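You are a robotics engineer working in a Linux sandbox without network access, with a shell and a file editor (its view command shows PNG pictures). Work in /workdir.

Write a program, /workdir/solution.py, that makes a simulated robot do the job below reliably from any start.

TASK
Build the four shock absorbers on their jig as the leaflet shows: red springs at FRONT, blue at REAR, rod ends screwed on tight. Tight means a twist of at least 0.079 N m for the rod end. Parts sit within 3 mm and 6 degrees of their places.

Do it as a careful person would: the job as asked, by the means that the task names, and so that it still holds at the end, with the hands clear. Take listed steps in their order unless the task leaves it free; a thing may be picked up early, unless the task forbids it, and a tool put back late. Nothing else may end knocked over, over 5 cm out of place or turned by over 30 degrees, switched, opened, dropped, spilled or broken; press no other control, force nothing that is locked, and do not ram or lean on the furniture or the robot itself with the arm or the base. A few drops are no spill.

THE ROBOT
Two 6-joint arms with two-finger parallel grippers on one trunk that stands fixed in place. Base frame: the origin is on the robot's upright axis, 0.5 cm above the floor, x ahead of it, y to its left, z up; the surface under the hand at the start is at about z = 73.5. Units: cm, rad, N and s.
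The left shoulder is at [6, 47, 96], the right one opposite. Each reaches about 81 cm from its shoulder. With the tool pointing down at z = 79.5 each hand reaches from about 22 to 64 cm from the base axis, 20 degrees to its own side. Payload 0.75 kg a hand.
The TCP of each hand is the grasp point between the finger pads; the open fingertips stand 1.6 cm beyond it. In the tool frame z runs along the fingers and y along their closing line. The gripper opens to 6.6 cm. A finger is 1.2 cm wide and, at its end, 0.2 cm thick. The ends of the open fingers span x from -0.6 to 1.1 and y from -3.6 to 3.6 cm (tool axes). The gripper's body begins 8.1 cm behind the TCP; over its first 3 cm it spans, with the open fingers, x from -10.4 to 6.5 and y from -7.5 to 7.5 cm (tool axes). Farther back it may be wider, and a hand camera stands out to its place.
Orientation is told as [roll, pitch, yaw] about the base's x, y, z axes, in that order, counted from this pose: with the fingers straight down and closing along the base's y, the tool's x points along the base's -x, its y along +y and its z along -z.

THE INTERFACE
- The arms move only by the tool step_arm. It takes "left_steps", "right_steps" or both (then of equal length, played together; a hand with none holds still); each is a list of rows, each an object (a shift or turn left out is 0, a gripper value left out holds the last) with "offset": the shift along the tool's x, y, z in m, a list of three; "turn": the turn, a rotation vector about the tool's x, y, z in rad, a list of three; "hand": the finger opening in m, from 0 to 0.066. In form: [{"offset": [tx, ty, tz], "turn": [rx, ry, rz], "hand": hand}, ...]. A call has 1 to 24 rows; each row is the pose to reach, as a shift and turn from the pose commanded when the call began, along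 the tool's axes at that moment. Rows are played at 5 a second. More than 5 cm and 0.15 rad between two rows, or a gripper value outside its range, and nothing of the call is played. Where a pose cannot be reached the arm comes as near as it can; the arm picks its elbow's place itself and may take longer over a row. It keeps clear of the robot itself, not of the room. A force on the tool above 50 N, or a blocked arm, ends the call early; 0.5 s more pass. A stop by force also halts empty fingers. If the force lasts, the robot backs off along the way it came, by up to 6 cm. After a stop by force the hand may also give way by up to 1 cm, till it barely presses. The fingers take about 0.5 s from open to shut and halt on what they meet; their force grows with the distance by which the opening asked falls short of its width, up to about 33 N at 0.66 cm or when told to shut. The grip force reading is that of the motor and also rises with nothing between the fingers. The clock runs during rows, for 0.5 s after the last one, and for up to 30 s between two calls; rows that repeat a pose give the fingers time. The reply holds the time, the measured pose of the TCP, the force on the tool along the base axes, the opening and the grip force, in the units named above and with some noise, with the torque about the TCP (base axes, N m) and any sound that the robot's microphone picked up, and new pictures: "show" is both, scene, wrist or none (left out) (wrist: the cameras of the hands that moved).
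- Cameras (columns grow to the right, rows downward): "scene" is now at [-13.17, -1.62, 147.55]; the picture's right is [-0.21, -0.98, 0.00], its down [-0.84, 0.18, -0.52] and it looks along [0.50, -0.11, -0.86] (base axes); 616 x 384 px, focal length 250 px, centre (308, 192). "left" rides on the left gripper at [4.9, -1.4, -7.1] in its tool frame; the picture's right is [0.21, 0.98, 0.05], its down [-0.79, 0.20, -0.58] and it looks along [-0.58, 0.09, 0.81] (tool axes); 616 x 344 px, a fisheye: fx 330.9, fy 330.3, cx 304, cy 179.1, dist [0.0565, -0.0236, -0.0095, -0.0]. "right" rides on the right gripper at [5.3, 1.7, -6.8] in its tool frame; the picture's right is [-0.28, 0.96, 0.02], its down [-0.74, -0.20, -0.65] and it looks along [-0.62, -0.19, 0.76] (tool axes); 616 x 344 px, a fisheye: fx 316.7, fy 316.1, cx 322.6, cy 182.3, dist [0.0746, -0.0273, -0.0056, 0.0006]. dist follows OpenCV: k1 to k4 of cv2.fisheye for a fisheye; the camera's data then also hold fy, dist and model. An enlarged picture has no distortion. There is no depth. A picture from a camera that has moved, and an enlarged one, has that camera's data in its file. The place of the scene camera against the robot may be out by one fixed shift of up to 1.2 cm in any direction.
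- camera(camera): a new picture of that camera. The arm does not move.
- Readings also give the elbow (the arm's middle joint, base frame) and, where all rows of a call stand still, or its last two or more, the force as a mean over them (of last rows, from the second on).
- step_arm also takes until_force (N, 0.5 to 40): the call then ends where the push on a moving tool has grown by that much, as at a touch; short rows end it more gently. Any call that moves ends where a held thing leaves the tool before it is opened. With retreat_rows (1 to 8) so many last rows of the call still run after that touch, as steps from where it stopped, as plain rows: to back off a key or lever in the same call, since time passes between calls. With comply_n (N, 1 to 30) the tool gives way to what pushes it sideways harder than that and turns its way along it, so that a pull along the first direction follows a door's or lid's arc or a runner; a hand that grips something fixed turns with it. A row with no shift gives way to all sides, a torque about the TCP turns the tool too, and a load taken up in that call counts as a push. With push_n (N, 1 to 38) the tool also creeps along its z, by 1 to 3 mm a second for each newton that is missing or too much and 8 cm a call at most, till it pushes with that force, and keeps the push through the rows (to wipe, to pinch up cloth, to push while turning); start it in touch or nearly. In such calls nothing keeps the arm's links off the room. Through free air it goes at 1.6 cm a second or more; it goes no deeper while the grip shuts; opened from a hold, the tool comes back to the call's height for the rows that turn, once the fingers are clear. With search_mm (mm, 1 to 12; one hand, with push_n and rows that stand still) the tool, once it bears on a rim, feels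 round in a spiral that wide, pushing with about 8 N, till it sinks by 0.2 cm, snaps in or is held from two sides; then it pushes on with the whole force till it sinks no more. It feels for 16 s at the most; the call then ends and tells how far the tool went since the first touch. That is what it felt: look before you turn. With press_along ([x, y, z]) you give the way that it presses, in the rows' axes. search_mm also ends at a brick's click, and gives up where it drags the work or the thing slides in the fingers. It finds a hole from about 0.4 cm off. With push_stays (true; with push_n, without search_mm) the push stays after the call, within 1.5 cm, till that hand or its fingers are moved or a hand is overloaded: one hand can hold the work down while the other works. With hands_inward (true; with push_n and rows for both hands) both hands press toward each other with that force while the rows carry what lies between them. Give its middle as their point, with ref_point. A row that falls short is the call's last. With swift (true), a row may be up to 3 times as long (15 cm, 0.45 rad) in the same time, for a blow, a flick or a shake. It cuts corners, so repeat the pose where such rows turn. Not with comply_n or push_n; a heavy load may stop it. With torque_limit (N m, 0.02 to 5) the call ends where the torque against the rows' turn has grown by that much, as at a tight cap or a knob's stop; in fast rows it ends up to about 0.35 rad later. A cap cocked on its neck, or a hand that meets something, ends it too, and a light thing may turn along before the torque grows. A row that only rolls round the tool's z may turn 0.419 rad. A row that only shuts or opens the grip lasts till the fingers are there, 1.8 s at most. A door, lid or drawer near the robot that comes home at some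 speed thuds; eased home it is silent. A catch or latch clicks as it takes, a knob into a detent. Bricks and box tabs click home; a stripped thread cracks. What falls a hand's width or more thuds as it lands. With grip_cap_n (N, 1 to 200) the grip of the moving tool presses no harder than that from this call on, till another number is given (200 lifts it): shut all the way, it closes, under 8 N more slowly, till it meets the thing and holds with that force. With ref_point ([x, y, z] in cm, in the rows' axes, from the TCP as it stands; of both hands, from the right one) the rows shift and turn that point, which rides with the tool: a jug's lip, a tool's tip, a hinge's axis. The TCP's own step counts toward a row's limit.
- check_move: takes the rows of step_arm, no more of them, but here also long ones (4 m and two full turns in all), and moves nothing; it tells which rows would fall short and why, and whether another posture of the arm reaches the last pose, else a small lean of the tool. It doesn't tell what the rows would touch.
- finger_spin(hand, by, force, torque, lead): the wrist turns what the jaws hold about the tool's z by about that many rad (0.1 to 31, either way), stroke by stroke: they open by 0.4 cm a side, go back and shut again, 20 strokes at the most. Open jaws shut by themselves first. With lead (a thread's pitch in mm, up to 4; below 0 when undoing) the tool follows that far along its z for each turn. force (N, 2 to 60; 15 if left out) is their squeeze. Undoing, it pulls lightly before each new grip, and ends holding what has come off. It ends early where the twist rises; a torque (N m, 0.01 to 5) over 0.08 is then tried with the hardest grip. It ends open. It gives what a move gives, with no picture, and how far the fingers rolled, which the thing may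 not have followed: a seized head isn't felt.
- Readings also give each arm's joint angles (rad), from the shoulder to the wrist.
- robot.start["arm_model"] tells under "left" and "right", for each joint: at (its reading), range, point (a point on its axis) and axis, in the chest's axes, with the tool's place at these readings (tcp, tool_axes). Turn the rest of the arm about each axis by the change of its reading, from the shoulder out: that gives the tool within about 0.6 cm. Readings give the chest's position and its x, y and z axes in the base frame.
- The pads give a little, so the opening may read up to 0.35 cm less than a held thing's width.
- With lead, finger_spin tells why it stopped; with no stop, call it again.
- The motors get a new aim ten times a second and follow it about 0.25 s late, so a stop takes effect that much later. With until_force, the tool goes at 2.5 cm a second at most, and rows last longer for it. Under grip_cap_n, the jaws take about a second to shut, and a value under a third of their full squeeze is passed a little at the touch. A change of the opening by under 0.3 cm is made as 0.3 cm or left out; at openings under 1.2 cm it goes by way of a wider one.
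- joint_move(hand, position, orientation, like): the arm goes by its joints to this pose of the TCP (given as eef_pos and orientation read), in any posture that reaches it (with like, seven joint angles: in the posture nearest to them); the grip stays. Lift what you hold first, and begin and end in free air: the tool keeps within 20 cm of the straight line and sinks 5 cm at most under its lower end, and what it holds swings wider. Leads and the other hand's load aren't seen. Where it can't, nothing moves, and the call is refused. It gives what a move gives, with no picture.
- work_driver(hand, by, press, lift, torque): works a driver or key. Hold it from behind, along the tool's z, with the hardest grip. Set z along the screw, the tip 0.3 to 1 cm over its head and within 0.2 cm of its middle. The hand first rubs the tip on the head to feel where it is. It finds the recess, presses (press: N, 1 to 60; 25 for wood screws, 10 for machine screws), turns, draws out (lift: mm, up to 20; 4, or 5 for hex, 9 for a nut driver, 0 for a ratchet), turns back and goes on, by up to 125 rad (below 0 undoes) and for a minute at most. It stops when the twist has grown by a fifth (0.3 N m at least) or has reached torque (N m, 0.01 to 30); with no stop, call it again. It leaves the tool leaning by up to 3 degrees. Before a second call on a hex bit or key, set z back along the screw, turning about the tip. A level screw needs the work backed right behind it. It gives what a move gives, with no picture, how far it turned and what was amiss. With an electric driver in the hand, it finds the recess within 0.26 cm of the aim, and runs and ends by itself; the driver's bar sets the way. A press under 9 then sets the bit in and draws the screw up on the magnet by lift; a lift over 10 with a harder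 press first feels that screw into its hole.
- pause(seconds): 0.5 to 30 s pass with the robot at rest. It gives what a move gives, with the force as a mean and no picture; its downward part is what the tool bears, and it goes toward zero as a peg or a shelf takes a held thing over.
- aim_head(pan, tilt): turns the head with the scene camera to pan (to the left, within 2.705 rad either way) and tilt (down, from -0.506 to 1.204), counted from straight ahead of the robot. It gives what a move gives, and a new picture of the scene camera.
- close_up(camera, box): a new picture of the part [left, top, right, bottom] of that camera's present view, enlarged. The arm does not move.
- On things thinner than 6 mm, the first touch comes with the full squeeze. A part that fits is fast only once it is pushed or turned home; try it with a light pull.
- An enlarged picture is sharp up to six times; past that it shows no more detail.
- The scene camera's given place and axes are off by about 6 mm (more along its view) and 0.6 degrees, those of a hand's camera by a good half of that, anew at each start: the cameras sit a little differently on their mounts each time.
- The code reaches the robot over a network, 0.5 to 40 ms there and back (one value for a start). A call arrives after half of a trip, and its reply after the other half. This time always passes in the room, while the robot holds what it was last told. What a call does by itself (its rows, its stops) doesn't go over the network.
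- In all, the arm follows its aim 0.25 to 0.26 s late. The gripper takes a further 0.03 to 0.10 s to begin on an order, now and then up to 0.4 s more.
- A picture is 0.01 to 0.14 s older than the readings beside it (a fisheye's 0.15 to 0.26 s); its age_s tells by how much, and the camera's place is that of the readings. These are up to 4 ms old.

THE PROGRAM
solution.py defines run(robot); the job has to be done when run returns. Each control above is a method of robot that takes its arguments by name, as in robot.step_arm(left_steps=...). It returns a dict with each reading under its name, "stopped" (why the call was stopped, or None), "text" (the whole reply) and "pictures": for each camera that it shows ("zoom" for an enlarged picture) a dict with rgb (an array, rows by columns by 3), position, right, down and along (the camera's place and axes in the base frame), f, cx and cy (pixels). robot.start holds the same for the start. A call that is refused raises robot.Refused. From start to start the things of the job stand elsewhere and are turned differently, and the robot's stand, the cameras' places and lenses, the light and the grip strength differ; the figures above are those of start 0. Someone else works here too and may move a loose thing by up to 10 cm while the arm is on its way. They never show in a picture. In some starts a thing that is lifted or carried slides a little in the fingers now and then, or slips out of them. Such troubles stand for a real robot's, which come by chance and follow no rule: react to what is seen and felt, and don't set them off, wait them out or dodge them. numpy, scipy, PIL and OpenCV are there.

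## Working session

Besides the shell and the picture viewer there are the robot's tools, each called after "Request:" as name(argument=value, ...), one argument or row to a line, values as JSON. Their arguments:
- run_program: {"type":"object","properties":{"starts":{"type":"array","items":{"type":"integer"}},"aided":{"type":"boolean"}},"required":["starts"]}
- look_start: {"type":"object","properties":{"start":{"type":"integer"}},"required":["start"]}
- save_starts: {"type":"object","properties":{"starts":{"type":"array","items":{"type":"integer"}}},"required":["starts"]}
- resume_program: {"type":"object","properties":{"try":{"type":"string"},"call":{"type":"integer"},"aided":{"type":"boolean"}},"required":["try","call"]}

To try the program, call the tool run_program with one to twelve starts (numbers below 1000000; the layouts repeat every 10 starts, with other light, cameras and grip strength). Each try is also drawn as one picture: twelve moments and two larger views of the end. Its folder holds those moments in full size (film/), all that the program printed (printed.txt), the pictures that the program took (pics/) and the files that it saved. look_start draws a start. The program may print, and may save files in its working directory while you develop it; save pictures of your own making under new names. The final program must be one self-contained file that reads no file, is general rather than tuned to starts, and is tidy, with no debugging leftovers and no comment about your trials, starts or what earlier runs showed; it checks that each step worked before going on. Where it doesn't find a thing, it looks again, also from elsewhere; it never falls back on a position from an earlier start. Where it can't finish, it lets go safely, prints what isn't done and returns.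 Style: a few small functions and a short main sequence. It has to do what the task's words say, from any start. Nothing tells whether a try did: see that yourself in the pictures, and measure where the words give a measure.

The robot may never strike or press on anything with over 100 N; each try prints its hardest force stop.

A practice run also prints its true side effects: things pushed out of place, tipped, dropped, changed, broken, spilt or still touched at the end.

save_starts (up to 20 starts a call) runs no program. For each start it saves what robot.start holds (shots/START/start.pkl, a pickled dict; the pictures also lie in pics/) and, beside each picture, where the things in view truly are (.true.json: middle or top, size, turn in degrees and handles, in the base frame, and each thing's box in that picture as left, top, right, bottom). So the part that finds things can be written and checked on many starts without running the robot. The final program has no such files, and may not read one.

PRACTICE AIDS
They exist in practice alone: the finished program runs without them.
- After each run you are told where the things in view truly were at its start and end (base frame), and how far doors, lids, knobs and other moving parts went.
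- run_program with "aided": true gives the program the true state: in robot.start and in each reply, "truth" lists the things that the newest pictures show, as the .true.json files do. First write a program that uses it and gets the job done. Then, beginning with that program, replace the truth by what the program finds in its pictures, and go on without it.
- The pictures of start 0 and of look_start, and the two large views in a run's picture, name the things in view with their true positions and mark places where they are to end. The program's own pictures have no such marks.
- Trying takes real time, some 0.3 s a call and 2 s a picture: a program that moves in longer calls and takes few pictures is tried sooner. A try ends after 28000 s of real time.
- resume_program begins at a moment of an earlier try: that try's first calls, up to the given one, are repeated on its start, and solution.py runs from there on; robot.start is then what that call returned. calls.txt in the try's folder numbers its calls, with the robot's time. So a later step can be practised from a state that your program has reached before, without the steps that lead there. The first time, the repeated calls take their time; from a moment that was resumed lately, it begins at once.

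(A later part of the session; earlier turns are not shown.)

```bash
cd /workdir; cat src/70_grasps.py src/75_handling.py
```

```text
# ---------------------------------------------------------------- choosing grasps
# A grasp pinches a part on its axis. It is an azimuth, a lean and a height in the part's frame.

LEANS = span(3.0, 0.15)
FINE_OFFSETS = grid([0, np.pi / 24], [0, 0.05, -0.05])
GRASP_AXES = np.stack([leaning(*angles) for angles in grid(AZIMUTHS, LEANS)], 1)
# For each kind of part: its width, how far the fingertips reach past the pinch, and the heights to pinch it at.
WIDTHS = {DAMPER: 2.0, COLLAR: 2.86, RED_SPRING: 2.6, BLUE_SPRING: 2.6, CUP: 2.8, ROD_END: 1.35}
BITES = {DAMPER: 0.5, COLLAR: 0.3, RED_SPRING: 0.7, BLUE_SPRING: 0.7, CUP: 0.35, ROD_END: 0.35}
PINCHES = {DAMPER: (5.6, 2.9), COLLAR: (0.45,), RED_SPRING: (3.4, 0.9, 5.3), BLUE_SPRING: (3.4, 0.9, 5.3),
           CUP: (0.55,), ROD_END: (1.85, 0.4)}
WORST = 3.0


def opening(part):
    return WIDTHS[part.shape] * part.scale + (0.9 if part.shape is ROD_END else 1.3)


def backed(tool, distance):
    return tool @ pose(-distance * UP)


def spun(frame, angle):
    return frame @ pose(rotation=rot_z(angle))


def hand_at(part, azimuth, lean, height):
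    """The tool pose of a grasp."""
    axes = part.pose[:3, :3] @ leaning(azimuth, lean)
    return pose(part.point(height) - axes @ (0.35 - 0.3 * axes[2, 0], 0, 1.6 - BITES[part.shape]), axes)


def carrying(arm, frame):
    """The tool pose that brings the held part to the pose."""
    return frame @ inv(arm.load.pose)


def least(options):
    """The option that begins with the least cost."""
    return min(options, key=lambda option: option[0])


def penalty(margin):
    return max(1 / margin - 1, 0.0) if margin > 0.1 else np.inf


def strains(arm, room, tools):
    """For each pose of a path, how hard it is: 0 unless near a joint's limit, a straight joint or an obstacle."""
    q = None
    for tool in tools:
        q = arm.inverse(tool, q)
        if q is None:
            yield np.inf
            return
        angles = q - arm.offsets
        yield (penalty(np.min(np.minimum(angles - arm.low, arm.high - angles) / LEEWAY) - 0.25)
               + penalty(min(abs(q[4]), abs(angles[4])) / 0.2 - 0.25) + 1.5 * max(0.75 - q[2], 0) + penalty(room(q)))


def strain(arm, room, tools):
    worst = 0.0
    for value in strains(arm, room, tools):
        worst = max(worst, value)
        if worst == np.inf:
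            break
    return worst


def approach(tool):
    return [backed(tool, 6), tool, backed(tool, 3), raised(tool, 3)]


def hand_costs(part):
    """The cost of each azimuth and lean: the fingers should close about level, and lean slightly."""
    up = np.einsum("i,ijk->jk", part.pose[2, :3], GRASP_AXES).reshape(len(AZIMUTHS), len(LEANS), 3)
    costs = 0.6 * np.abs(np.arctan2(-up[..., 0], -up[..., 2]) - 0.4) + 3 * np.abs(up[..., 1])
    return np.where((up[..., 2] < 0.2) & (np.abs(up[..., 1]) < 0.3), costs, np.inf)


def grasp_costs(arm, room, part, height, path):
    """The cost of each azimuth and lean, with the strain of the path there."""
    costs = hand_costs(part)
    for i, j in np.argwhere(costs < np.inf):
        costs[i, j] += strain(arm, room, path(hand_at(part, AZIMUTHS[i], LEANS[j], height)))
    return costs


def slant(shape, height):
    """The cost of each azimuth: a rod end's head is taken by its faces, else by its narrow sides."""
    if shape is not ROD_END or height < 1:
        return 0.0
    return np.tile([0, 0.5, 2, np.inf, np.inf, np.inf, 1, np.inf, np.inf, np.inf, 2, 0.5], 2)[:, None]


def plan_pick(arm, room, part, height, wishes, limit, offsets=((0, 0),)):
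    """The cost and the grasp for taking a part, if any is cheaper than the limit. Offsets refine the angles."""
    costs, best = hand_costs(part) + wishes + slant(part.shape, height), (np.inf, None)
    for i, j in zip(*np.unravel_index(np.argsort(costs, None), costs.shape)):
        if costs[i, j] + 0.05 > min(best[0], limit) or norm(part.middle - arm.shoulder) > sum(arm.links) + 1:
            break
        for turn, lean in offsets:
            grasp = AZIMUTHS[i] + turn, LEANS[j] + lean, height
            best = least([best, (costs[i, j] + strain(arm, room, approach(hand_at(part, *grasp))), grasp)])
    return best


def letdowns(bench, part):
    """The cost of each azimuth and lean for being like a grasp that has failed at this place."""
    failed = [(inv(part.pose) @ tool)[:3, :3] for tool in bench.failed_grasps if norm(tool[:3, 3] - part.middle) < 4]
    return sum(np.einsum("ijk,ik->j", GRASP_AXES, axes).reshape(len(AZIMUTHS), -1) > 2.85 for axes in failed)


def plan_fetch(bench, parts, wishes, things=None):
    """The cost, the arm, the part and the grasp of the best pick. Wishes are costs by arm and height."""
    best = np.inf, None, None, None
    for ((arm, height), wish), part in itertools.product(wishes.items(), parts):
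        room = bench.room(arm, opening(part), [thing for thing in things or bench.things() if thing is not part])
        awkward = norm(part.middle - arm.shoulder) > 70 or tilt(part.pose) > 0.5
        cost, grasp = plan_pick(arm, room, part, height, wish + letdowns(bench, part), best[0],
                                FINE_OFFSETS[:6 if awkward else 1])
        best = least([best, (cost, arm, part, grasp)])
    return best


# ---------------------------------------------------------------- taking, leaving and passing parts

def look_at(arm, thing, radius):
    return arm.look(thing.middle, max(0.45 * thing.shape.height, 1.6) * thing.scale + radius + 0.4)


def expect(found, share):
    if share < FAIRLY:
        raise Setback(f"the {found.shape.name} is not where it was expected")
    return found


def drawn_toward(found, expected, camera, share):
    """The find, moved along the line of sight by a share of the way to the expected distance."""
    ray = unit(found.middle - camera[:3, 3])
    return found.shifted(share * ray * (ray @ (expected.middle - found.middle)))


def sight(arm, thing, radius, others=()):
    """The thing where this hand camera sees it. The distance that the picture tells is trusted only in part."""
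    sigma = 1, 1, 1, 0.002, 0.002, 0.1 if thing.shape is ROD_END or np.sin(tilt(thing.pose)) > 0.5 else 0.0005
    found = expect(*look_at(arm, thing, radius).find(thing, radius, [arm.fingers, *others], 0.6 * radius,
                                                     sigma=sigma, centre=thing.middle))
    return drawn_toward(found, thing, arm.camera, 0.3)


def find_resting(bench, view, part, others):
    """The part as it rests or leans in a view from close by, and its score."""
    colours, fits = Colours(view), []
    for rests, play in (USUAL_RESTS[part.shape], 0.03), (LEANING_RESTS, 0.15):
        guesses = guesses_at(bench, view, part.shape, view.project(part.middle), resting_poses(part.shape, rests))
        for guess, _ in best_first((guess, colours.score(guess, share)) for guess, share in best_first(guesses)[:200])[:15]:
            for reach in 16, 8:
                guess, share = view.fit(guess, others, reach, (0.3, 0.3, 0.2, play, play, 0.15), guess.middle)
            fits.append((guess, colours.score(guess, share)))
        if best_first(fits)[0][1] > LEAST_SCORES[part.shape] + 0.1:
            break
    return best_first(fits)[0]


def examine(bench, part):
    """Looks at a loose rod end from close by, as the overview is too coarse to tell how it lies."""
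    arm = min(bench.arms, key=lambda arm: norm(arm.shoulder - part.middle))
    bench.watch(arm, part.middle, (heading(arm.shoulder - part.middle), 0.7, 18), [bench.other(arm).posture])
    view = look_at(arm, part, 2)
    found, score = find_resting(bench, view, part, [arm.fingers])
    rec("examine", view=pack(view), thing=pt(part), found=pt(found), share=score, cam=arm.side)  # dev
    print("examine", part.middle, found.middle - part.middle, np.degrees([tilt(part.pose), tilt(found.pose), norm(rotvec(inv(part.pose) @ found.pose))]).round(), round(score, 2), SPY.n)  # dev
    bench.loose.remove(part)
    bench.loose += distinct([(found, score)], bench.parts(), LEAST_SCORES[ROD_END] - 0.1)
    bench.examined.append(found)
    return found


def find_held(view, part, radius, others, may_tilt=True):
    """The held part as the view shows it. It counts as tilted in the fingers only if that fits clearly better."""
    straight, share = view.find(part, radius, others, sigma=(0.2, 0.2, 0.2, 0.0005, 0.0005, 0.005), centre=part.middle)
    tilted, better = view.fit(straight, others, 16, (0.1, 0.1, 0.1, 0.1, 0.1, 0.05), straight.middle)
    return (tilted, better) if may_tilt and better > share + 0.12 / part.shape.height else (straight, share)


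def check_grip(arm):
    if arm.width < SHUT:
        name, arm.load = arm.load.shape.name, None
        raise Setback(f"the {name} is not in the {arm.side} hand")


def find_between(view, part, fingers):
    """The held part wherever it has slid or swung to between the fingers, and how well it shows."""
    axes, pinch = fingers.pose[:3, :3], apply(fingers.pose, (0.35, 0, 1.1))
    hinges = np.array([axes[:, 1], np.cross(axes[:, 1], part.pose[:3, 2])])
    part = part.shifted(axes[:, 1] * (axes[:, 1] @ part.pose[:3, :2] @ apply(inv(part.pose), pinch)[:2]))

    def fits(reach, swings, leans, play):
        shifts = grid(span(reach, 0.1), [0], span(reach, 0.1)) @ axes.T
        guesses = best_first(view.best_shift(part.at(moved(part.pose, turn=turn, about=pinch)), shifts, 4, [fingers])
                             for turn in grid(swings, leans) @ hinges)
        return [view.fit(guess, [fingers], 8, (0.2, 0.2, 0.2, play, play, 0.01), pinch) for guess, _ in guesses[:8]]

    def merit(fit):
        change = fit[0].pose @ inv(part.pose)
        return (fit[1] - 0.08 * norm(apply(change, pinch) - pinch)
                - min(4 * norm(rotvec(change)), 0.12) / part.shape.height - 0.1 * norm(rotvec(change)))

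    far = 0.8 + 0.2 * part.shape.height
    return max(fits(0.3, [0], [0], 0.0005) + fits(far, [0], [0], 0.0005)
               + fits(0.4, span(0.2, 0.05), span(0.1, 0.05), 0.04) + fits(far, np.sinh(span(3, 0.25)) / 7, [0], 0.04), key=merit)


def inspect_load(arm):
    """Finds how the part sits in the fingers."""
    check_grip(arm)
    view = look_at(arm, arm.held, 0.8)
    held, share = find_between(view, arm.held, arm.fingers)
    rec("load", view=pack(view), thing=pt(arm.held), found=pt(held), share=share, cam=arm.side, others=[pt(arm.fingers)])  # dev
    if norm(held.middle - arm.held.middle) > .2 or tilt(inv(held.pose) @ arm.held.pose) > .04 or share < .5: print("  load moved", held.middle - arm.held.middle, np.degrees(tilt(inv(held.pose) @ arm.held.pose)).round(), round(share, 2), SPY.n)  # dev
    if share > FAINTLY:
        arm.hold(held)


def come_up(bench, arm, thing, tool, others=()):
    """Brings the hand to a pose by the thing, looking at the thing on the way. Returns the thing as it was seen."""
    hand = inv(thing.pose) @ tool
    bench.go(arm, backed(tool, 6))
    arm.rest()
    thing = sight(arm, thing, 1.6, others)
    for distance in (2.5, 1.5, 1):
        arm.slide(backed(thing.pose @ hand, distance))
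        before, thing = thing, sight(arm, thing, 0.8, others)
        if norm(thing.middle - before.middle) < 0.25:
            break
        print("  sight moved", thing.middle - before.middle, SPY.n)  # dev
    arm.settle(thing.pose @ hand)
    return thing


def take(bench, arm, part, grasp, others=()):
    arm.open(opening(part))
    first = part  # dev
    part = come_up(bench, arm, part, hand_at(part, *grasp), others)
    miss = (arm.tool - hand_at(part, *grasp))[:3, 3]  # dev
    arm.grip(0, grip_cap_n=200)
    print("take", arm.side, part.shape.name, np.degrees(grasp[:2]).round(), grasp[2], part.middle, "off", part.middle - first.middle, "miss", miss, arm.width, "q2 %.2f" % arm.posture[2], SPY.n)  # dev
    arm.hold(part)
    check_grip(arm)


def headroom(bench, part):
    """How far the part has to rise to be clear of the stack that it is on."""
    tips = [stack[0].point(ROD_TIP + 1.5) - part.point(0) for stack in bench.stacks if stack]
    return max((tip[2] for tip in tips if norm(tip[:2]) < 3), default=0)


def pick(bench, arm, part, grasp):
    try:
        take(bench, arm, part, grasp)
        bench.loose.remove(part)
        arm.slide(raised(arm.tool, max(headroom(bench, part), 3)))
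        inspect_load(arm)
    except Setback:
        bench.failed_grasps.append(hand_at(part, *grasp))
        raise


def leave(arm, part, distance=4):
    """Lets go of the part and backs away from it."""
    arm.load = None
    arm.grip(opening(part))
    arm.slide(backed(arm.tool, distance), 1.5)


def free_spots(bench, radius):
    """Places on the table with so much room round them, the handiest first."""
    obstacles = np.vstack([thing.balls for thing in bench.things()])
    places = sorted(grid(np.arange(26, 47, 4), span(24, 4), [bench.table]), key=lambda place: norm(place[:2] - (34, 0)))
    return [place for place in places
            if bench.on_top(place - (radius - 1.5, 0, 0)) and gap(np.array([[*place, radius]]), obstacles) > 0]


def plan_station(bench, arm, wishes):
    """The cost and the pose for standing the held part on a free spot, to be taken up again as wished."""
    room, options = bench.room(arm, opening(arm.load), bench.things()), [(np.inf, None)]
    for place in free_spots(bench, 3.5):
        frames = [pose(place, rot_z(turn)) for turn in AZIMUTHS]
        cost, frame = least((strain(arm, room, approach(carrying(arm, frame))), frame) for frame in frames)
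        if cost < least(options)[0]:
            options.append((cost + plan_fetch(bench, [arm.load.at(frame)], wishes)[0], frame))
        if least(options)[0] < min(wish.min() for wish in wishes.values()) + 0.1 * len(options):
            break
    return least(options)


def put_down(bench, arm, frame):
    bench.go(arm, raised(carrying(arm, frame), 3))
    arm.rest()
    inspect_load(arm)
    arm.settle(raised(carrying(arm, frame), 0.5))
    arm.slide(raised(carrying(arm, frame), -0.25), 0.25, free=False)
    print("put down", arm.side, frame[:3, 3], (arm.held.pose - frame)[:3, 3], SPY.n)  # dev
    part = arm.load.at(moved(frame, (arm.held.pose - frame)[:3, 3] * (1, 1, 0)))
    leave(arm, part)
    sight(arm, part, 0.8)
    bench.loose.append(part)


def set_aside(bench, arm):
    """Lays the held part on a free spot, in any way that it can rest."""
    part, room = arm.load, bench.room(arm, opening(arm.load), bench.things())
    rests = FALLEN_RESTS[DAMPER] if part.shape is DAMPER else USUAL_RESTS[part.shape] + [LYING]
    options = [(np.inf, None)]
    for place, rest, turn in itertools.product(free_spots(bench, 3 + 0.3 * part.shape.height)[:12:4],
                                               resting_poses(part.shape, rests), AZIMUTHS):
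        frame = spun(pose(place + rest[:3, 3] * bench.scale, rest[:3, :3]), turn)
        frame = moved(frame, (place - part.at(frame).middle) * (1, 1, 0))
        options.append((strain(arm, room, approach(carrying(arm, frame))) + np.sin(tilt(frame)), frame))
    if least(options)[1] is None:
        raise Setback(f"there is no place for the {part.shape.name}")
    put_down(bench, arm, least(options)[1])


def meeting_place(bench):
    return np.array([34, -2, bench.table + 13])


def offers(bench, arm):
    """Costs and poses for holding out the part between the arms, best upright."""
    room, place = bench.room(arm, opening(arm.load), bench.things(), arm.load), meeting_place(bench)
    tools = [carrying(arm, pose(place, rot_z(turn))) for turn in AZIMUTHS]
    tools += [spun(pose(place + 3 * UP, leaning(np.pi - turn * arm.outward, lean)), roll)
              for turn, lean, roll in grid([0.6, 1.2, 1.8], [0.5, 1, 1.5], span(1.6, 0.8))]
    costs = [(strain(arm, room, [tool, backed(tool, 7)]) + 0.3 * (1 + tool[1, 2] * arm.outward)
              + 0.5 * tilt(tool @ arm.load.pose), tool) for tool in tools if tool[1, 2] * arm.outward < 0]
    return sorted((option for option in costs if option[0] < WORST), key=lambda option: option[0])


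def watch_load(view, arm, shift, others=()):
    """The held part, how well it shows and the fingers, in a view of the other hand's camera."""
    shift = shift + view.offset([arm.held.shifted(shift), arm.fingers.shifted(shift)], 1.5, others)
    expected, fingers = arm.held.shifted(shift), arm.fingers.shifted(shift)
    held, share = find_held(view, expected, 0.4, [fingers, *others])
    if share < CLEARLY:
        slid, better = find_between(view, expected, fingers)
        held, share = (slid, better) if better > max(share + 0.1, CLEARLY) else (held, share)
    if share > CLEARLY:
        arm.hold(drawn_toward(held, expected, view.camera, 1).shifted(-shift))
    return held, share, fingers


def sight_eye(arm, camera):
    """Has the other hand's camera tell which way the eye of the held damper is turned."""
    view = camera.look(arm.held.point(1.5), 3.2)
    held, _, fingers = watch_load(view, arm, np.zeros(3))
    eyes = [Thing(EYE, spun(held.pose, turn), held.scale) for turn in AZIMUTHS[:12]]
    eye, share = best_first(view.fit(eye, [fingers], 4, (0.1, 0.1, 0.1, 0.01, 0.01, 0.15), eye.point(1)) for eye in eyes)[0]
    turn = wrap(heading((inv(arm.held.pose) @ eye.pose)[:, 0]), np.pi)
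    rec("eye", view=pack(view), found=pt(eye), share=share, cam=camera.side)  # dev
    print("  eye", np.degrees(turn).round(), round(share, 2), SPY.n)  # dev
    if share > FAINTLY:
        arm.load = arm.load.at(spun(arm.load.pose, turn))


def read_eye(bench, arm):
    """Shows the held damper's eye to the other hand."""
    other, choices = bench.other(arm), offers(bench, arm)
    if choices:
        bench.go(arm, choices[0][1])
    bench.watch(other, arm.held.point(1), (heading(other.shoulder - arm.held.middle), 0.0, 21), [arm.posture])
    inspect_load(arm)
    sight_eye(arm, other)


def plan_hand_over(bench, giver, wishes):
    """The cost, the giver's pose and the taker's grasp for passing the part through the air."""
    taker, best = bench.other(giver), (np.inf, None, None)
    for cost, tool in offers(bench, giver):
        part = giver.load.at(tool @ giver.load.pose)
        hands = [giver.body(giver.inverse(tool), width) for width in (giver.width, opening(part))]
        room = bench.room(taker, opening(part), bench.things() + hands)
        for height in PINCHES[part.shape]:
            more, grasp = plan_pick(taker, room, part, height, wishes[taker, height] + cost, best[0])
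            best = least([best, (more, tool, grasp)])
    return best


def hand_over(bench, giver, tool, grasp):
    taker = bench.other(giver)
    bench.go(giver, tool)
    giver.rest()
    inspect_load(giver)
    take(bench, taker, giver.held, grasp, [giver.fingers])
    leave(giver, giver.load, 7)
    inspect_load(taker)
```

```bash
cd /workdir; cat src/78_fitting.py src/80_job.py
```

```text
# ---------------------------------------------------------------- fitting parts

# Heights above the jig's plate: where each part's foot comes to sit, and where it has to be steered in.
ROD_TIP = 10.7
SEAT_HEIGHTS = {DAMPER: 0.1, COLLAR: 2.3, RED_SPRING: 3.2, BLUE_SPRING: 3.2, CUP: 8.7, ROD_END: 9.85}
MOUTH_HEIGHTS = {DAMPER: SOCKET_HEIGHT, COLLAR: 7.1, RED_SPRING: 7.1, BLUE_SPRING: 7.1, CUP: ROD_TIP, ROD_END: ROD_TIP}
# How far a part may be left to slide down the damper by itself.
SLIDES = dict.fromkeys(COUNTS, (0,)) | {COLLAR: (0.6, 3.2), RED_SPRING: (0, 1.5), BLUE_SPRING: (0, 1.5)}
FIRST_TURN = 1.3


def seat_of(bench, shape, socket, height=None):
    place = SOCKET_PLACES[socket] + (SEAT_HEIGHTS[shape] if height is None else height) * UP
    return Thing(shape, bench.jig.pose @ pose(place * bench.scale, rot_z(np.pi / 2)), bench.scale)


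def way_down(seat, tool, slide=0):
    """The tool poses from above the socket to the one at the seat, and on till the hand is clear."""
    top = (SOCKET_HEIGHT if seat.shape is DAMPER else ROD_TIP) + 1.5
    rises = (np.array([top, MOUTH_HEIGHTS[seat.shape]]) - SEAT_HEIGHTS[seat.shape]) * seat.scale
    tools = [raised(tool, rise) for rise in (*rises, slide)]
    if seat.shape is ROD_END:
        tools += [moved(tool, turn=-share * FIRST_TURN * UP, about=seat.middle) for share in (0.33, 0.67, 1)]
    return [*tools, backed(tools[-1], 4)]


def seat_wishes(bench, shape, socket):
    """By arm and height, the cost of fitting a part to the socket in each grasp."""
    seat, wishes = seat_of(bench, shape, socket), {}
    for arm, height in itertools.product(bench.arms, PINCHES[shape]):
        room = bench.room(arm, opening(seat), bench.things())
        costs = np.min([grasp_costs(arm, room, seat, height, lambda tool: way_down(seat, tool, slide)) + 0.2 * slide
                        for slide in SLIDES[shape]], axis=0)
        costs += np.inf if shape is ROD_END and height < 1 else 0.4 * (height > 5)
        wishes[arm, height] = np.minimum(costs, np.roll(costs, 12, 0)) if shape is DAMPER else costs.min(0)
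    return wishes


def plan_fit(bench, arm, socket):
    """The cost, the seat and the slide for fitting the held part."""
    shape = arm.load.shape
    seat, room = seat_of(bench, shape, socket), bench.room(arm, opening(arm.load), bench.things())
    frames, options = [spun(seat.pose, turn) for turn in ((0, np.pi) if shape is DAMPER else AZIMUTHS)], []
    for slide in SLIDES[shape]:
        costs = np.array([strain(arm, room, way_down(seat, carrying(arm, frame), slide)) for frame in frames])
        costs += sum(0.01 * np.roll(np.minimum(costs, WORST), step) for step in range(-4, 5))
        options += [(cost + 0.2 * slide, seat.at(frame), slide) for cost, frame in zip(costs, frames)]
    return least(options)


def sight_stack(bench, view, stack, point, shift, hand):
    """How the stack seems moved in a view, from about that shift on, and how well it shows."""
    landmark = stack[-1] if len(stack) > 2 else (stack or [bench.jig])[0]
    around = [thing.shifted(shift) for thing in stack if thing is not landmark]
    seen, share = view.seek(landmark.shifted(shift), 0.6, hand + around, sigma=[0.2] * 3 + [0.002] * 3, centre=point)
    change = seen.pose @ inv(landmark.pose)
    if len(stack) == 3:  # a spring has play round the damper
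        damper = stack[0].at(change @ stack[0].pose)
        seen, _ = view.find(damper, 0.15, [*hand, seen], sigma=[0.05, 0.05, 0.01] + [0.002] * 3, centre=point)
        change = seen.pose @ inv(stack[0].pose)
    return change, share


def find_miss(bench, arm, socket, height, guess):
    """How far the held part's foot is from the socket's axis at that height, and how many hand cameras see both."""
    check_grip(arm)
    shape, stack, other = arm.load.shape, bench.stacks[socket], bench.other(arm)
    point, mouth = (seat_of(bench, shape, socket, level).point(0) for level in (height, MOUTH_HEIGHTS[shape]))
    miss, weights, seen = arm.held.point(0) - guess, np.eye(3) / 0.3 ** 2, 0
    for camera in (other, arm):
        error, top = arm.held.point(0) - miss - point, arm.held.point(min(shape.height, 3))
        radius = max(norm(top - mouth - error) / 2 + 1.2, 3.6 if stack else 5)
        view = camera.look((mouth + error + top) / 2 - error * (camera is other), radius)
        if camera is other:
            held, share, fingers = watch_load(view, arm, -error, [other.fingers, *stack])
            miss = arm.held.point(0) - guess
        else:
            held, share, fingers = *find_held(view, arm.held, 0.3, [arm.fingers], share < CLEARLY), arm.fingers
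        change, shown = sight_stack(bench, view, stack, point, error * (camera is arm), [held, fingers, camera.fingers])
        print("   ", camera.side[0], held.point(0) - apply(change, point), round(share, 2), round(shown, 2), np.degrees(held.pose[:2, 2]).round(), end="")  # dev
        if min(share, shown) > FAIRLY:
            ray = unit(point - camera.camera[:3, 3])
            across = unit(np.cross(ray, UP))
            axes = np.array([across / 0.01, np.cross(ray, across) / (0.06 if camera is arm else 0.02), ray / 0.12])
            weight = min(share, shown) ** 2 * axes.T @ axes
            weights, seen = weights + weight, seen + 1
            miss = miss + np.linalg.solve(weights, weight @ (held.point(0) - apply(change, point) - miss))
            if camera is arm:
                arm.hold(held)
    print("  =>", miss, "err", arm.held.point(0) - miss - point, SPY.n)  # dev
    return miss, seen


def wiggle(arm, tool, radius, twist=0.0, about=None):
    """Rubs the hand round in a spiral that closes in on the pose."""
    arm.follow([moved(tool, share * radius * rot_z(15 * share)[:, 0], twist * np.sin(9 * share) * UP, about)
                for share in np.linspace(1, 0, 20)], free=False)


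def steer_in(bench, arm, socket, mouth):
    """Lowers the held part onto its mouth, lifting and aiming again until it goes in. Returns the mouth's pose."""
    shape, drift = arm.load.shape, np.zeros(3)
    height, depth = MOUTH_HEIGHTS[shape], 0.35 if shape is ROD_END else 0.65
    aimed, blind = False, 0
    for count in range(20):
        if aimed:
            goal = carrying(arm, moved(mouth, -drift - (depth + 0.2) * UP))
            arm.slide(goal, 0.25, free=False)
            lag = (arm.held.pose - mouth)[:3, 3]
            print("  peck", lag)  # dev
            if lag[2] > -0.6 * depth:
                drift[:2] += 0.5 * np.clip(lag[:2], -0.15, 0.15)
                wiggle(arm, goal, 0.25, 0.1 * (shape is DAMPER), mouth[:3, 3])
                print("  wiggle", (arm.held.pose - mouth)[:3, 3])  # dev
        else:
            arm.settle(carrying(arm, raised(mouth, 0.3)), 0.1, 3)
            if shape is DAMPER and count % 6 > 3:
                sight_eye(arm, bench.other(arm))
        miss, cameras = find_miss(bench, arm, socket, height, mouth[:3, 3])
        shift, beside = (arm.held.pose - mouth)[:3, 3] - miss, norm(miss[:2]) > 0.28 * cameras
        if miss[2] < -0.6 * depth and not beside and cameras > (height == ROD_TIP and count < 10):
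            return moved(mouth, shift * (1, 1, aimed))
        aimed, blind = not aimed and norm(miss[:2]) < 0.15 and cameras > 0, 0 if cameras else blind + 1
        if blind > 2:
            raise Setback(f"the {shape.name} does not show over its place")
        if miss[2] > 0 or beside:
            mouth = moved(mouth, shift)
    raise Setback(f"the {shape.name} does not go in")


def bring(bench, arm, socket, seat):
    """Brings the held part over the socket and steers it in, with the other hand's camera watching from the side."""
    shape, other, path = seat.shape, bench.other(arm), way_down(seat, carrying(arm, seat.pose))
    mouth, top = (path[1] @ arm.load.pose)[:3, 3], SOCKET_HEIGHT if shape is DAMPER else ROD_TIP
    bench.go(arm, raised(path[0], 1))
    side = path[0][:3, 1] * np.sign(path[0][:3, 1] @ (other.shoulder - mouth))
    postures = [q for q in (arm.inverse(tool, arm.posture) for tool in (*path[1:3], backed(path[2], 4))) if q is not None]
    bench.watch(other, mouth, (heading(side), 0.3 if shape is DAMPER else 0.15, 22), postures + [arm.posture])
    inspect_load(arm)
    if shape is DAMPER:
        sight_eye(arm, other)
    tip = raised(seat.pose, (top - SEAT_HEIGHTS[shape]) * bench.scale)
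    for _ in range(3):
        arm.slide(carrying(arm, raised(tip, 1.5)))
        miss, _ = find_miss(bench, arm, socket, top, tip[:3, 3])
        tip = pose(arm.held.point(0) - miss, tip[:3, :3])
        if norm(miss - 1.5 * UP) < 0.7:
            break
    if MOUTH_HEIGHTS[shape] < top:
        arm.slide(carrying(arm, raised(tip, 0.3)))
    return steer_in(bench, arm, socket, raised(tip, (MOUTH_HEIGHTS[shape] - top) * bench.scale))


def sight_seat(bench, camera, socket):
    """The last part that was let go over the socket, wherever it is on the socket's axis, and how well it shows."""
    hands, (*stack, seat) = [arm.fingers for arm in bench.arms], bench.stacks[socket]
    free = ROD_TIP - SEAT_HEIGHTS[seat.shape]
    view = camera.look(seat.point(free / 2), 3 + 0.4 * free)
    shift = view.offset([seat, *(stack[-2:] or [bench.jig])], 1.5, hands)
    change, _ = sight_stack(bench, view, stack, seat.point(0), shift, [seat.shifted(shift), *hands])
    others, part = hands + [thing.at(change @ thing.pose) for thing in stack], seat.at(change @ seat.pose)
    turns = grid(span(0.4, 0.2), span(0.4, 0.2), [0]) / seat.shape.height if seat.shape is not ROD_END else np.outer(AZIMUTHS[:12], UP)
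    shifts = grid(span(0.2, 0.1), span(0.2, 0.1), np.arange(-0.2, min(free, 6), 0.1))
    guesses = best_first(view.best_shift(part.at(moved(part.pose, turn=turn)), shifts, 3, others) for turn in turns)
    fits = [view.fit(guess, others, 6, [0.1] * 3 + [0.02, 0.02, 0.1]) for guess, _ in guesses[:4]]
    fits = [(guess, share - 0.1) for guess, share in fits] + [view.find(part, 0.5, others, sigma=[0.1] * 3 + [0.02] * 3)]
    found, share = best_first(fits)[0]
    rec("seat", view=pack(view), thing=pt(part), found=pt(found), share=share, cam=camera.side, others=[pt(t) for t in others])  # dev
    ray = found.middle - view.camera[:3, 3]
    found = found.shifted(ray * (ray[:2] @ (part.middle - found.middle)[:2]) / (ray[:2] @ ray[:2]))
    found = found.at(inv(change) @ found.pose)
    print("seat", part.shape.name, socket, found.middle - seat.middle, round(share, 2), round(fits[-1][1], 2), SPY.n)  # dev
    return found, share


def seated(seat, found, share, rise=0.0):
    miss = found.middle - seat.middle
    return share > FAIRLY and norm(miss[:2]) < 0.5 and -0.3 < miss[2] < rise + 0.2


def check_seat(bench, camera, socket, rise=0.0):
    seat = bench.stacks[socket][-1]
    if not seated(seat, *sight_seat(bench, camera, socket), rise):
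        raise Setback(f"the {seat.shape.name} does not show in its seat")


def turn_about(arm, tool, axis, end, step, **options):
    """Swings the hand round a vertical axis, to an angle counted clockwise from the tool pose."""
    start = -rotvec(arm.tool @ inv(tool))[2]
    angles = np.linspace(start, end, int(abs(end - start) / step) + 2)[1:]
    arm.follow([moved(tool, turn=-angle * UP, about=axis) for angle in angles], free=False, **options)


def fit(bench, arm, socket, seat, slide):
    """Lowers the held part into its place, or starts it on the thread, and lets go of it."""
    shape, other = seat.shape, bench.other(arm)
    try:
        mouth = bring(bench, arm, socket, seat)
        goal = carrying(arm, raised(mouth, (SEAT_HEIGHTS[shape] - MOUTH_HEIGHTS[shape]) * bench.scale + slide))
        arm.load = None
    finally:
        if arm.load is None:
            bench.stacks[socket].append(seat.at(spun(seat.pose, -FIRST_TURN * (shape is ROD_END))))
    if shape is ROD_END:
        bench.park(other)
        turn_about(arm, goal, mouth[:3, 3], FIRST_TURN, 0.12)
    else:
        arm.slide(raised(goal, -0.2), 0.5, free=False)
        print("  down", slide, (arm.tool - goal)[:3, 3])  # dev
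        if (arm.tool - goal)[2, 3] > 0.2:
            wiggle(arm, raised(goal, -0.2), 0.2)
            print("  down wiggle", (arm.tool - goal)[:3, 3])  # dev
    leave(arm, seat)
    check_seat(bench, *((arm, socket, THREAD_LENGTH) if shape is ROD_END else (other, socket)))


# ---------------------------------------------------------------- screwing

PITCH, THREAD_LENGTH, STROKE = 0.07, 0.4, np.pi / 2
# The fingers squeeze so gently that the rod end forces them open at about three times the twist asked for.
SCREWING_SQUEEZE = 14
TIGHT = 0.079  # N m


def plan_strokes(bench, part):
    """The arm and its pose from which the rod end is most easily given a quarter turn."""
    options = []
    for arm in bench.arms:
        room = bench.room(arm, opening(part), bench.things([part]))
        for azimuth, lean in grid(AZIMUTHS, np.arange(-0.9, 1.3, 0.3)):
            tools = [hand_at(part, azimuth - angle, lean, PINCHES[ROD_END][0]) for angle in np.linspace(0, STROKE, 5)]
            cost = strain(arm, room, [backed(tools[0], 6), *tools, backed(tools[-1], 3)])
            options.append((cost + 0.2 * abs(lean - 0.1) + 0.5 * abs(wrap(azimuth, STROKE)), arm, tools[0]))
    cost, arm, tool = least(options)
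    if cost == np.inf:
        raise Setback("no hand has room to turn the rod end")
    return arm, tool


def stroke(arm, tool, axis, steps, limit):
    """Gives the gripped rod end a quarter turn. Returns early, with True, if it twists back harder than the limit."""
    width = arm.width
    for angle in np.linspace(0, STROKE, steps + 1)[1:]:
        try:
            turn_about(arm, tool, axis, angle, 0.3)
        except Setback:
            if arm.width > width - 0.2:  # else the fingers have only slipped from the narrow sides to the faces
                raise
        if arm.twist > limit and arm.width > width - 0.05:
            return True
    return width < 0.8 and arm.width > width + 0.25


def tighten(bench, socket):
    """Screws the rod end down until its twist is felt or forces the fingers open."""
    cup, part = bench.stacks[socket][-2:]
    arm, start = plan_strokes(bench, part)
    bench.park(bench.other(arm))
    arm.open(opening(part))
    change = come_up(bench, arm, cup, raised(start, THREAD_LENGTH), [part]).pose @ inv(cup.pose)
    start, axis = change @ start, apply(change, part.middle)
    turn_about(arm, raised(start, THREAD_LENGTH), axis, STROKE, 0.3)
    free_twists, slips = [arm.twist], 0
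    for count in range(36):
        tool = raised(start, max(THREAD_LENGTH - PITCH * count / 4, 0) - 0.05)
        turn_about(arm, tool, axis, 0, 0.38)
        arm.grip(0, grip_cap_n=SCREWING_SQUEEZE + 5 * slips)
        width = arm.width
        if width < SHUT:
            raise Setback("the rod end is not on its rod")
        tight = stroke(arm, tool, axis, 8 if slips else 1, np.median(free_twists) + 2.3 * TIGHT)
        print("(%.2f %.2f %.2f)" % (width, arm.width, arm.twist), end=" ")  # dev
        if tight:
            print("tight", count, SPY.n)  # dev
            leave(arm, part)
            check_seat(bench, arm, socket)
            return bench.tight.append(part)
        slips = slips + 1 if abs(arm.width - width) > 0.05 else 0
        free_twists += [] if slips else [arm.twist]
        arm.grip(opening(part))
    raise Setback("the rod end does not get tight")


# ---------------------------------------------------------------- the job

def overview(bench):
    """Looks over the table with the arms out of the way."""
    for arm in bench.arms:
        bench.park(arm)
    survey(bench, bench.head.panorama(WORK_AREA))


def look_around(bench, shape):
    """Looks for missing parts with the hand cameras, which see behind what hides them from the head."""
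    for place in grid([58, 40], [0, -20, 20, -40, 38], [bench.table]):
        arm = min(bench.arms, key=lambda arm: norm(arm.shoulder - place))
        if bench.missing(shape) and bench.on_top(place):
            bench.park(bench.other(arm))
            bench.watch(arm, place, (heading(arm.shoulder - place), 0.9, 36), [bench.other(arm).posture])
            colours = Colours(arm.look(place, 17))
            for rests in USUAL_RESTS[shape], FALLEN_RESTS[shape]:
                search(bench, colours, shape, rests)


def set_up(robot):
    """Finds the jig and calibrates the arms on it, with the head turned another way at each try."""
    arms = [Arm(robot, side) for side in ("left", "right")]
    for pan in (-0.1, -0.35, 0.15):
        try:
            for arm in arms:
                arm.jump(parked(arm))
            head = Head(robot, pan)
            return Bench(arms, head, calibrate(arms, head, find_jig(head.panorama(WORK_AREA))))
        except Setback as setback:
            print(f"Setback: {setback}")
    return None


def handy(bench, shape):
    """Wishes for a grasp that only has to let the part be put down, or the damper be passed on."""
    def wish(height):
        if shape is DAMPER:
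            return np.abs(LEANS - 0.8) if height > 5 else 6.0 * (LEANS < 1)
        return 3.0 * (np.abs(LEANS - 0.05) > 0.9 + 0.05 * height)
    return {(arm, height): wish(height) for arm in bench.arms for height in PINCHES[shape]}


def fetch(bench, shape, wishes):
    """Picks up the part that best meets the wishes and returns the arm. A damper's eye is hidden until then."""
    if shape is DAMPER:
        wishes = {key: wish.mean(0) for key, wish in wishes.items()}
    for part in [part for part in bench.loose if part.shape is shape is ROD_END and part not in bench.examined]:
        examine(bench, part)
    cost, arm, part, grasp = plan_fetch(bench, [part for part in bench.loose if part.shape is shape], wishes)
    print("fetch", shape.name, round(cost, 2))  # dev
    if arm is None:
        raise Setback(f"no {shape.name} can be picked up")
    pick(bench, arm, part, grasp)
    if shape is DAMPER:
        read_eye(bench, arm)
    return arm


def bring_forward(bench):
    """Moves the parts that the standing shock absorbers would put out of reach to free spots before the jig."""
    built = [seat_of(bench, shape, socket) for shape in (DAMPER, RED_SPRING, ROD_END) for socket in range(4)]
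    for part in [part for part in bench.loose if part.shape is not DAMPER]:
        wishes = handy(bench, part.shape)
        later, unbuilt = (plan_fetch(bench, [part], wishes, bench.things(bench.parts()) + more)[0] for more in (built, []))
        if later > unbuilt + 1.5:
            part = examine(bench, part) if part.shape is ROD_END and part not in bench.examined else part
            cost, arm, _, grasp = plan_fetch(bench, [part] if part in bench.loose else [], wishes)
            print("forward", part.shape.name, part.middle, np.array([later, unbuilt, cost]))  # dev
            if cost + 1.5 < later:
                pick(bench, arm, part, grasp)
                frame = plan_station(bench, arm, wishes)[1]
                set_aside(bench, arm) if frame is None else put_down(bench, arm, frame)


def get_ready(bench, shape, socket, regrasp):
    """Gets a part into a hand in such a way that it can be fitted. Returns the arm and the plan."""
    wishes = seat_wishes(bench, shape, socket)
    enough = min(wish.min() for wish in wishes.values()) + 1
    onward = {key: np.minimum(wishes[key], enough + 1 + detour) for key, detour in handy(bench, shape).items()}
    for passes in range(6):
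        arm = next((arm for arm in bench.arms if arm.load), None) or fetch(bench, shape, onward)
        cost, *plan = plan_fit(bench, arm, socket)
        print("  plan", arm.side, socket, round(cost, 2), round(enough, 2))  # dev
        if cost < enough + WORST * (shape is not DAMPER) + passes and (passes or not regrasp):
            return arm, plan
        cost, frame = (np.inf, None) if shape is DAMPER else plan_station(bench, arm, wishes)
        if cost < enough + 2 * WORST:
            put_down(bench, arm, frame)
            continue
        cost, tool, grasp = plan_hand_over(bench, arm, onward)
        print("  hand over", round(cost, 2))  # dev
        if tool is None:
            break
        hand_over(bench, arm, tool, grasp)
    raise Setback(f"no hand gets hold of the {shape.name} so that it can be fitted")


def withdraw(bench, arm):
    """Takes the hand away from what it was working on."""
    arm.rest()
    if arm.width < SHUT:
        arm.load = None
    if arm.load:
        rise = max(headroom(bench, arm.held), bench.table + 3.5 - arm.held.balls[:, 2].min())
        return arm.slide(raised(arm.tool, rise), free=False) if rise > 0.8 else None
    if arm.squeezing:
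        arm.grip(arm.width + 1)
    room = bench.room_now(arm)
    for back, rise in ((4, 0), (3, 2), (0, 4), (2, 0), (0, 2)) if room(arm.posture, 1) < 1 else ():
        goal = raised(backed(arm.tool, back), rise)
        posture = arm.inverse(goal, arm.posture)
        if posture is not None and room(posture) > room(arm.posture):
            return arm.slide(goal, free=False)


def sight_top(bench, socket):
    """The top part of a stack and how well it shows, from a second place if it is not seated as seen from the first."""
    seat = bench.stacks[socket][-1]
    arms = sorted((arm for arm in bench.arms if not arm.load), key=lambda arm: norm(arm.shoulder - seat.middle))
    sights = []
    for arm, turn in zip(arms * 2, (0.7, 0.3)):
        bench.park(bench.other(arm))
        bench.watch(arm, seat.middle, (np.pi - turn * arm.outward, 0.3, 20), [bench.other(arm).posture])
        sights.append(sight_seat(bench, arm, socket))
        if seated(seat, *sights[-1], THREAD_LENGTH * (seat.shape is ROD_END)):
            return seat, sights[-1][1]
    return max(sights, key=lambda sight: sight[1], default=(seat, 0))


def review(bench, socket):
    """Strikes the parts off a stack that are not in their seats. Returns whether one is stuck above its seat."""
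    for seat in bench.stacks[socket][::-1]:
        found, share = sight_top(bench, socket)
        if found is seat:
            break
        bench.stacks[socket].pop()
        if share > FAIRLY + 0.1:
            bench.loose.append(found)
            bench.examined.append(found)
            return True
    return False


def has(bench, shape, socket):
    return any(part.shape is shape for part in bench.stacks[socket])


def find_parts(bench, shape, socket):
    """Finds out anew where the parts are. One that is nowhere else may be on this damper."""
    overview(bench)
    if not any(part.shape is shape for part in bench.loose):
        look_around(bench, shape)
    if not any(part.shape is shape for part in bench.loose):
        bench.stacks[socket].append(seat_of(bench, shape, socket))
        review(bench, socket)


def put_on(bench, shape, socket, attempt, search_anew):
    """One attempt at a step. After some failed ones, a part that is still in a hand is grasped afresh."""
    for arm in bench.arms:
        if arm.load and (arm.load.shape is not shape or attempt in (3, 6) and shape is not DAMPER):
            set_aside(bench, arm)
    holding = any(arm.load for arm in bench.arms)
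    if search_anew and not holding and not has(bench, shape, socket):
        find_parts(bench, shape, socket)
    if not has(bench, shape, socket):
        if shape is DAMPER and not holding and attempt < 3:
            bring_forward(bench)
        arm, plan = get_ready(bench, shape, socket, holding and attempt % 3 == 2)
        mark(bench, f"ready {shape.name} {socket}")  # dev
        fit(bench, arm, socket, *plan)
    if shape is ROD_END:
        mark(bench, f"screw {socket}")  # dev
        tighten(bench, socket)


# The leaflet's steps. Sockets count from the FRONT end; the inner ones come first, while there is most room.
STEPS = [*itertools.product((DAMPER, COLLAR), (1, 2, 0, 3)), (RED_SPRING, 1), (RED_SPRING, 0), (BLUE_SPRING, 2),
         (BLUE_SPRING, 3), *itertools.product((CUP, ROD_END), (1, 2, 0, 3))]


def next_part(bench, socket):
    """What the shock absorber needs next, or None when it is finished."""
    done = [part.shape for part in bench.stacks[socket] if part.shape is not ROD_END or part in bench.tight]
    return next((shape for shape, place in STEPS if place == socket and shape not in done), None)


def persist(bench, shape, socket):
    """Tries a step until it is done or an earlier one turns out to be undone. Returns False on giving up."""
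    for attempt in range(8):
        try:
            mark(bench, f"{shape.name} {socket} try {attempt}")  # dev
            for arm in bench.arms if attempt else ():
                withdraw(bench, arm)
            search_anew = not review(bench, socket) if attempt else socket == 1 or bench.missing(shape)
            if next_part(bench, socket) is shape:
                put_on(bench, shape, socket, attempt, search_anew)
            return True
        except Setback as setback:
            print(f"Setback: {setback}")
            print(traceback.format_exc())  # dev
    return False


def clear_hands(bench):
    """Puts down what a hand still holds and takes both arms away."""
    for arm in bench.arms * 2:
        try:
            withdraw(bench, arm)
            if arm.load:
                set_aside(bench, arm)
            bench.park(arm)
        except Setback as setback:
            print(f"Setback: {setback}")


def run(robot):
    bench = set_up(robot)
    if bench is None:
        print("Not done: nothing is built, as the jig was not found.")
        return
    REC.clear()  # dev
    given_up = []
    for _ in range(2 * len(STEPS)):
        due = [(shape, socket) for shape, socket in STEPS if next_part(bench, socket) is shape and socket not in given_up]
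        if due and not persist(bench, *due[0]):
            given_up.append(due[0][1])
            clear_hands(bench)
    clear_hands(bench)
    for socket in range(len(SOCKET_PLACES)):
        if next_part(bench, socket):
            print(f"Not done: shock absorber {socket + 1} from the front, from its {next_part(bench, socket).name} on.")
```

```bash
cd /workdir; cat solution.py | head -60; cat mk.sh; cat dev/spy.py; cat dev/m5.py; cat dev/m6.py
```

```text
CALLS=[('step_arm', {'right_steps': [{'hand': np.float64(0.04105275665428329)}, {'hand': np.float64(0.04105275665428329)}]}), ('step_arm', {'right_steps': [{'offset': [-0.019387757041278063, -5.189755132832374e-05, -0.020006406123990104], 'turn': [-0.00412187850013419, -0.03390446283733961, 0.010123604049519104]}, {'offset': [-0.018933833467320513, -0.0007669479355458719, -0.03500710835410288], 'turn': [-0.004397048484019879, -0.033849483356444485, 0.010172315916250776]}, {'offset': [-0.018560008816124594, -0.001398875116720646, -0.04772147017196964], 'turn': [-0.004523503410441018, -0.03379322556013382, 0.01031164314643119]}, {'offset': [-0.01831644547935781, -0.0018332757720092019, -0.056215682984600904], 'turn': [-0.004558076931187942, -0.03375184205222017, 0.010451161705477028]}, {'offset': [-0.018232167818686376, -0.0019880217839609317, -0.05919822713342739], 'turn': [-0.004561231489053012, -0.03373672500341221, 0.010508636094456472]}, {'offset': [-0.018232167818686376, -0.0019880217839609317, -0.05919822713342739], 'turn': [-0.004561231489053012, -0.03373672500341221, 0.010508636094456472]}], 'swift': False})]
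def show(robot,r):
    t=robot.camera(camera='left')['truth']
    print(r['clock'],r['right_eef_pos'],r['right_width'],[{k:v for k,v in x.items() if k not in ('box','size')} for x in t if 'collar' in x['name']][:4])
def run(robot):
    r=robot.start; print(r['clock'],r['right_eef_pos'])
    for name,kw in CALLS:
        r=getattr(robot,name)(**kw); print(r['clock'],r['right_eef_pos'],r['right_width'])
    show(robot,r)
#!/bin/sh
cd /workdir && cat src/[0-8]*.py dev/spy.py "$@" > solution.py
# ---- development only
import pickle, time, traceback
REC = []; LIMIT = 600; IDLE = 90
import builtins
LOG = open('log.txt', 'w')
def print(*a, **k):
    builtins.print(*a, **k, file=LOG, flush=True)
    if a and isinstance(a[0], str) and a[0].startswith(('Setback', '!', 'Not done', 'real')): builtins.print(str(a[0])[:110], *a[1:], '@', SPY.n, getattr(SPY, '__dict__').get('stage', ''))
def rec(tag, **kw):
    REC.append(dict(tag=tag, call=SPY.n, clock=SPY.clock, **kw))
class Spy:
    def __init__(s, robot):
        s._r = robot; s.start = robot.start; s.Refused = robot.Refused; s.n = 0; s.truth = []; s.clock = 0; s.seen = []; s.calls = []
    def __getattr__(s, name):
        def call(**kw):
            s.last = time.time(); r = getattr(s._r, name)(**kw); s.n += 1; s.clock = r.get('clock', s.clock)
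            if r.get('pictures') and r.get('truth') is not None: s.truth = r['truth']; s.seen += r['truth']
            if name == 'close_up': s.cam = kw['camera']
            else: s.calls.append((s.n, name, kw, {k: v for k, v in r.items() if k not in ('pictures', 'truth')}))
            return r
        return call
def pack(v):
    if not hasattr(v, 'packed'): v.packed = dict(png=cv2.imencode('.jpg', v.rgb, [cv2.IMWRITE_JPEG_QUALITY, 95, cv2.IMWRITE_JPEG_SAMPLING_FACTOR, cv2.IMWRITE_JPEG_SAMPLING_FACTOR_444])[1], f=v.focal, cx=v.centre[0], cy=v.centre[1], camera=v.camera.copy())
    return v.packed
def pt(t): return (t.shape.balls if t.shape.name == 'obstacle' else t.shape.name if t.shape.name != 'fingers' else 2 * abs(t.shape.edges[80, 1]) + .02, t.pose.copy(), t.scale)
_find = View.find
def find_spy(s, thing, radius, others=(), depth=0.0, **o):
    r = _find(s, thing, radius, others, depth, **o)
    rec('find', view=pack(s), cam=SPY.cam, thing=pt(thing), found=pt(r[0]), share=r[1], others=[pt(t) for t in others], radius=radius, depth=depth, o=o, truth=SPY.truth)
    return r
View.find = find_spy
def state(b):
    arms = [{k: (pt(v) if isinstance(v, Thing) else v) for k, v in vars(a).items() if k not in ('robot', 'reply')} for a in b.arms]
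    return pickle.dumps(dict(arms=arms, lens=b.head.lens, cam=b.head.whole.camera, jig=pt(b.jig), table=b.table, loose=[pt(t) for t in b.loose], fixtures=[pt(t) for t in b.fixtures], stacks=[[pt(t) for t in s] for s in b.stacks], tight=[k for k, x in enumerate(b.stacks) if x and x[-1] in b.tight], n=SPY.n, top=b.top, clutter=pt(b.clutter), strips=[pt(t) for t in b.strips]))
def mark(b, name): SPY.stage = name; rec('mark', name=name, state=state(b)); print('--', name, 'call', SPY.n, 't', round(SPY.clock))
def ut(p): return obstacle(p[0]) if p and isinstance(p[0], np.ndarray) else p and Thing({s.name: s for s in globals().values() if isinstance(s, Shape)}[p[0]] if isinstance(p[0], str) else fingers_shape(p[0]), p[1].copy(), p[2])
def restore(robot, text):
    import base64, zlib
    s = pickle.loads(zlib.decompress(base64.b64decode(text))); b = Bench.__new__(Bench); b.arms = []; SPY.n = s['n']; r = robot.start
    for d in s['arms']:
        a = Arm.__new__(Arm); vars(a).update(d); a.robot = robot; a.squeezing = d.get('squeezing', False); a.load = ut(a.load); a.reply = r; a.lens['rgb'] = np.zeros((344, 616, 3), np.uint8); b.arms.append(a)
    b.head = Head.__new__(Head); b.head.robot = robot; b.head.lens = s['lens']; s['lens']['rgb'] = np.full((384, 616, 3), 128, np.uint8); b.head.whole = View(s['lens'], s['cam'])
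    b.jig = ut(s['jig']); b.scale = b.jig.scale; b.table = s['table']; b.loose = [ut(p) for p in s['loose']]; b.fixtures = [ut(p) for p in s['fixtures']]; b.stacks = [[ut(p) for p in x] for x in s['stacks']]
    b.examined = []; b.failed_grasps = []; b.tight = [x[-1] for k, x in enumerate(b.stacks) if k in s.get("tight", ())]; b.top = s['top']; b.clutter = ut(s['clutter']); b.strips = [ut(p) for p in s['strips']]
    return b
job = run
def run(robot):
    global SPY
    np.set_printoptions(precision=2, suppress=True, linewidth=200)
    SPY = Spy(robot); t0 = time.time()
    SPY.last = t0
    import threading, _thread, os
    def dog():
        stop = threading.Event()
        while time.time() - SPY.last < IDLE and time.time() - t0 < LIMIT: stop.wait(2)
        _thread.interrupt_main(); stop.wait(150); os._exit(1)
    threading.Thread(target=dog, daemon=True).start()
    try: main(SPY)
    except BaseException: print('!', traceback.format_exc()[-500:])
    finally:
        pickle.dump((REC, SPY.calls), open('log.pkl', 'wb')); print('real time', round(time.time() - t0), 'cpu', round(time.process_time()), 'sim', round(SPY.clock))
LIMIT=2900; IDLE=200
def main(robot):
    job(robot); print('! done')
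LIMIT=900; IDLE=100
def main(robot):
    b = restore(robot, STATE); arm = next(a for a in b.arms if a.load); other = b.other(arm)
    _, seat, slide = plan_fit(b, arm, 1)
    mouth = bring(b, arm, 1, seat)
    home = carrying(arm, raised(mouth, (SEAT_HEIGHTS[COLLAR] - MOUTH_HEIGHTS[COLLAR]) * b.scale))
    arm.load = None; b.stacks[1].append(seat); rng = np.random.default_rng(1); out = []
    for k in range(40):
        side = np.r_[rng.normal(0, .12, 2), 0] * (k > 0)
        arm.slide(moved(raised(home, .4), side), .5, free=False)
        at = (arm.tool - home)[:3, 3]
        arm.grip(opening(seat)); jump = (arm.tool - home)[:3, 3] - at
        snd = [l for l in arm.reply['text'].split('\n') if 'sound' in l or 'thud' in l or 'click' in l]
        v = other.look(b.stacks[1][0].middle, 6); d, share = v.find(b.stacks[1][0], 1, [arm.fingers, seat])
        print(k, at, jump, round(share, 2), snd); out.append(round(share, 1))
        if share < .4: break
        arm.settle(raised(home, -.05), .1, 2); arm.grip(0); arm.slide(raised(home, 1.5), .5, free=False)
    print('!', k, at, jump, snd)
```

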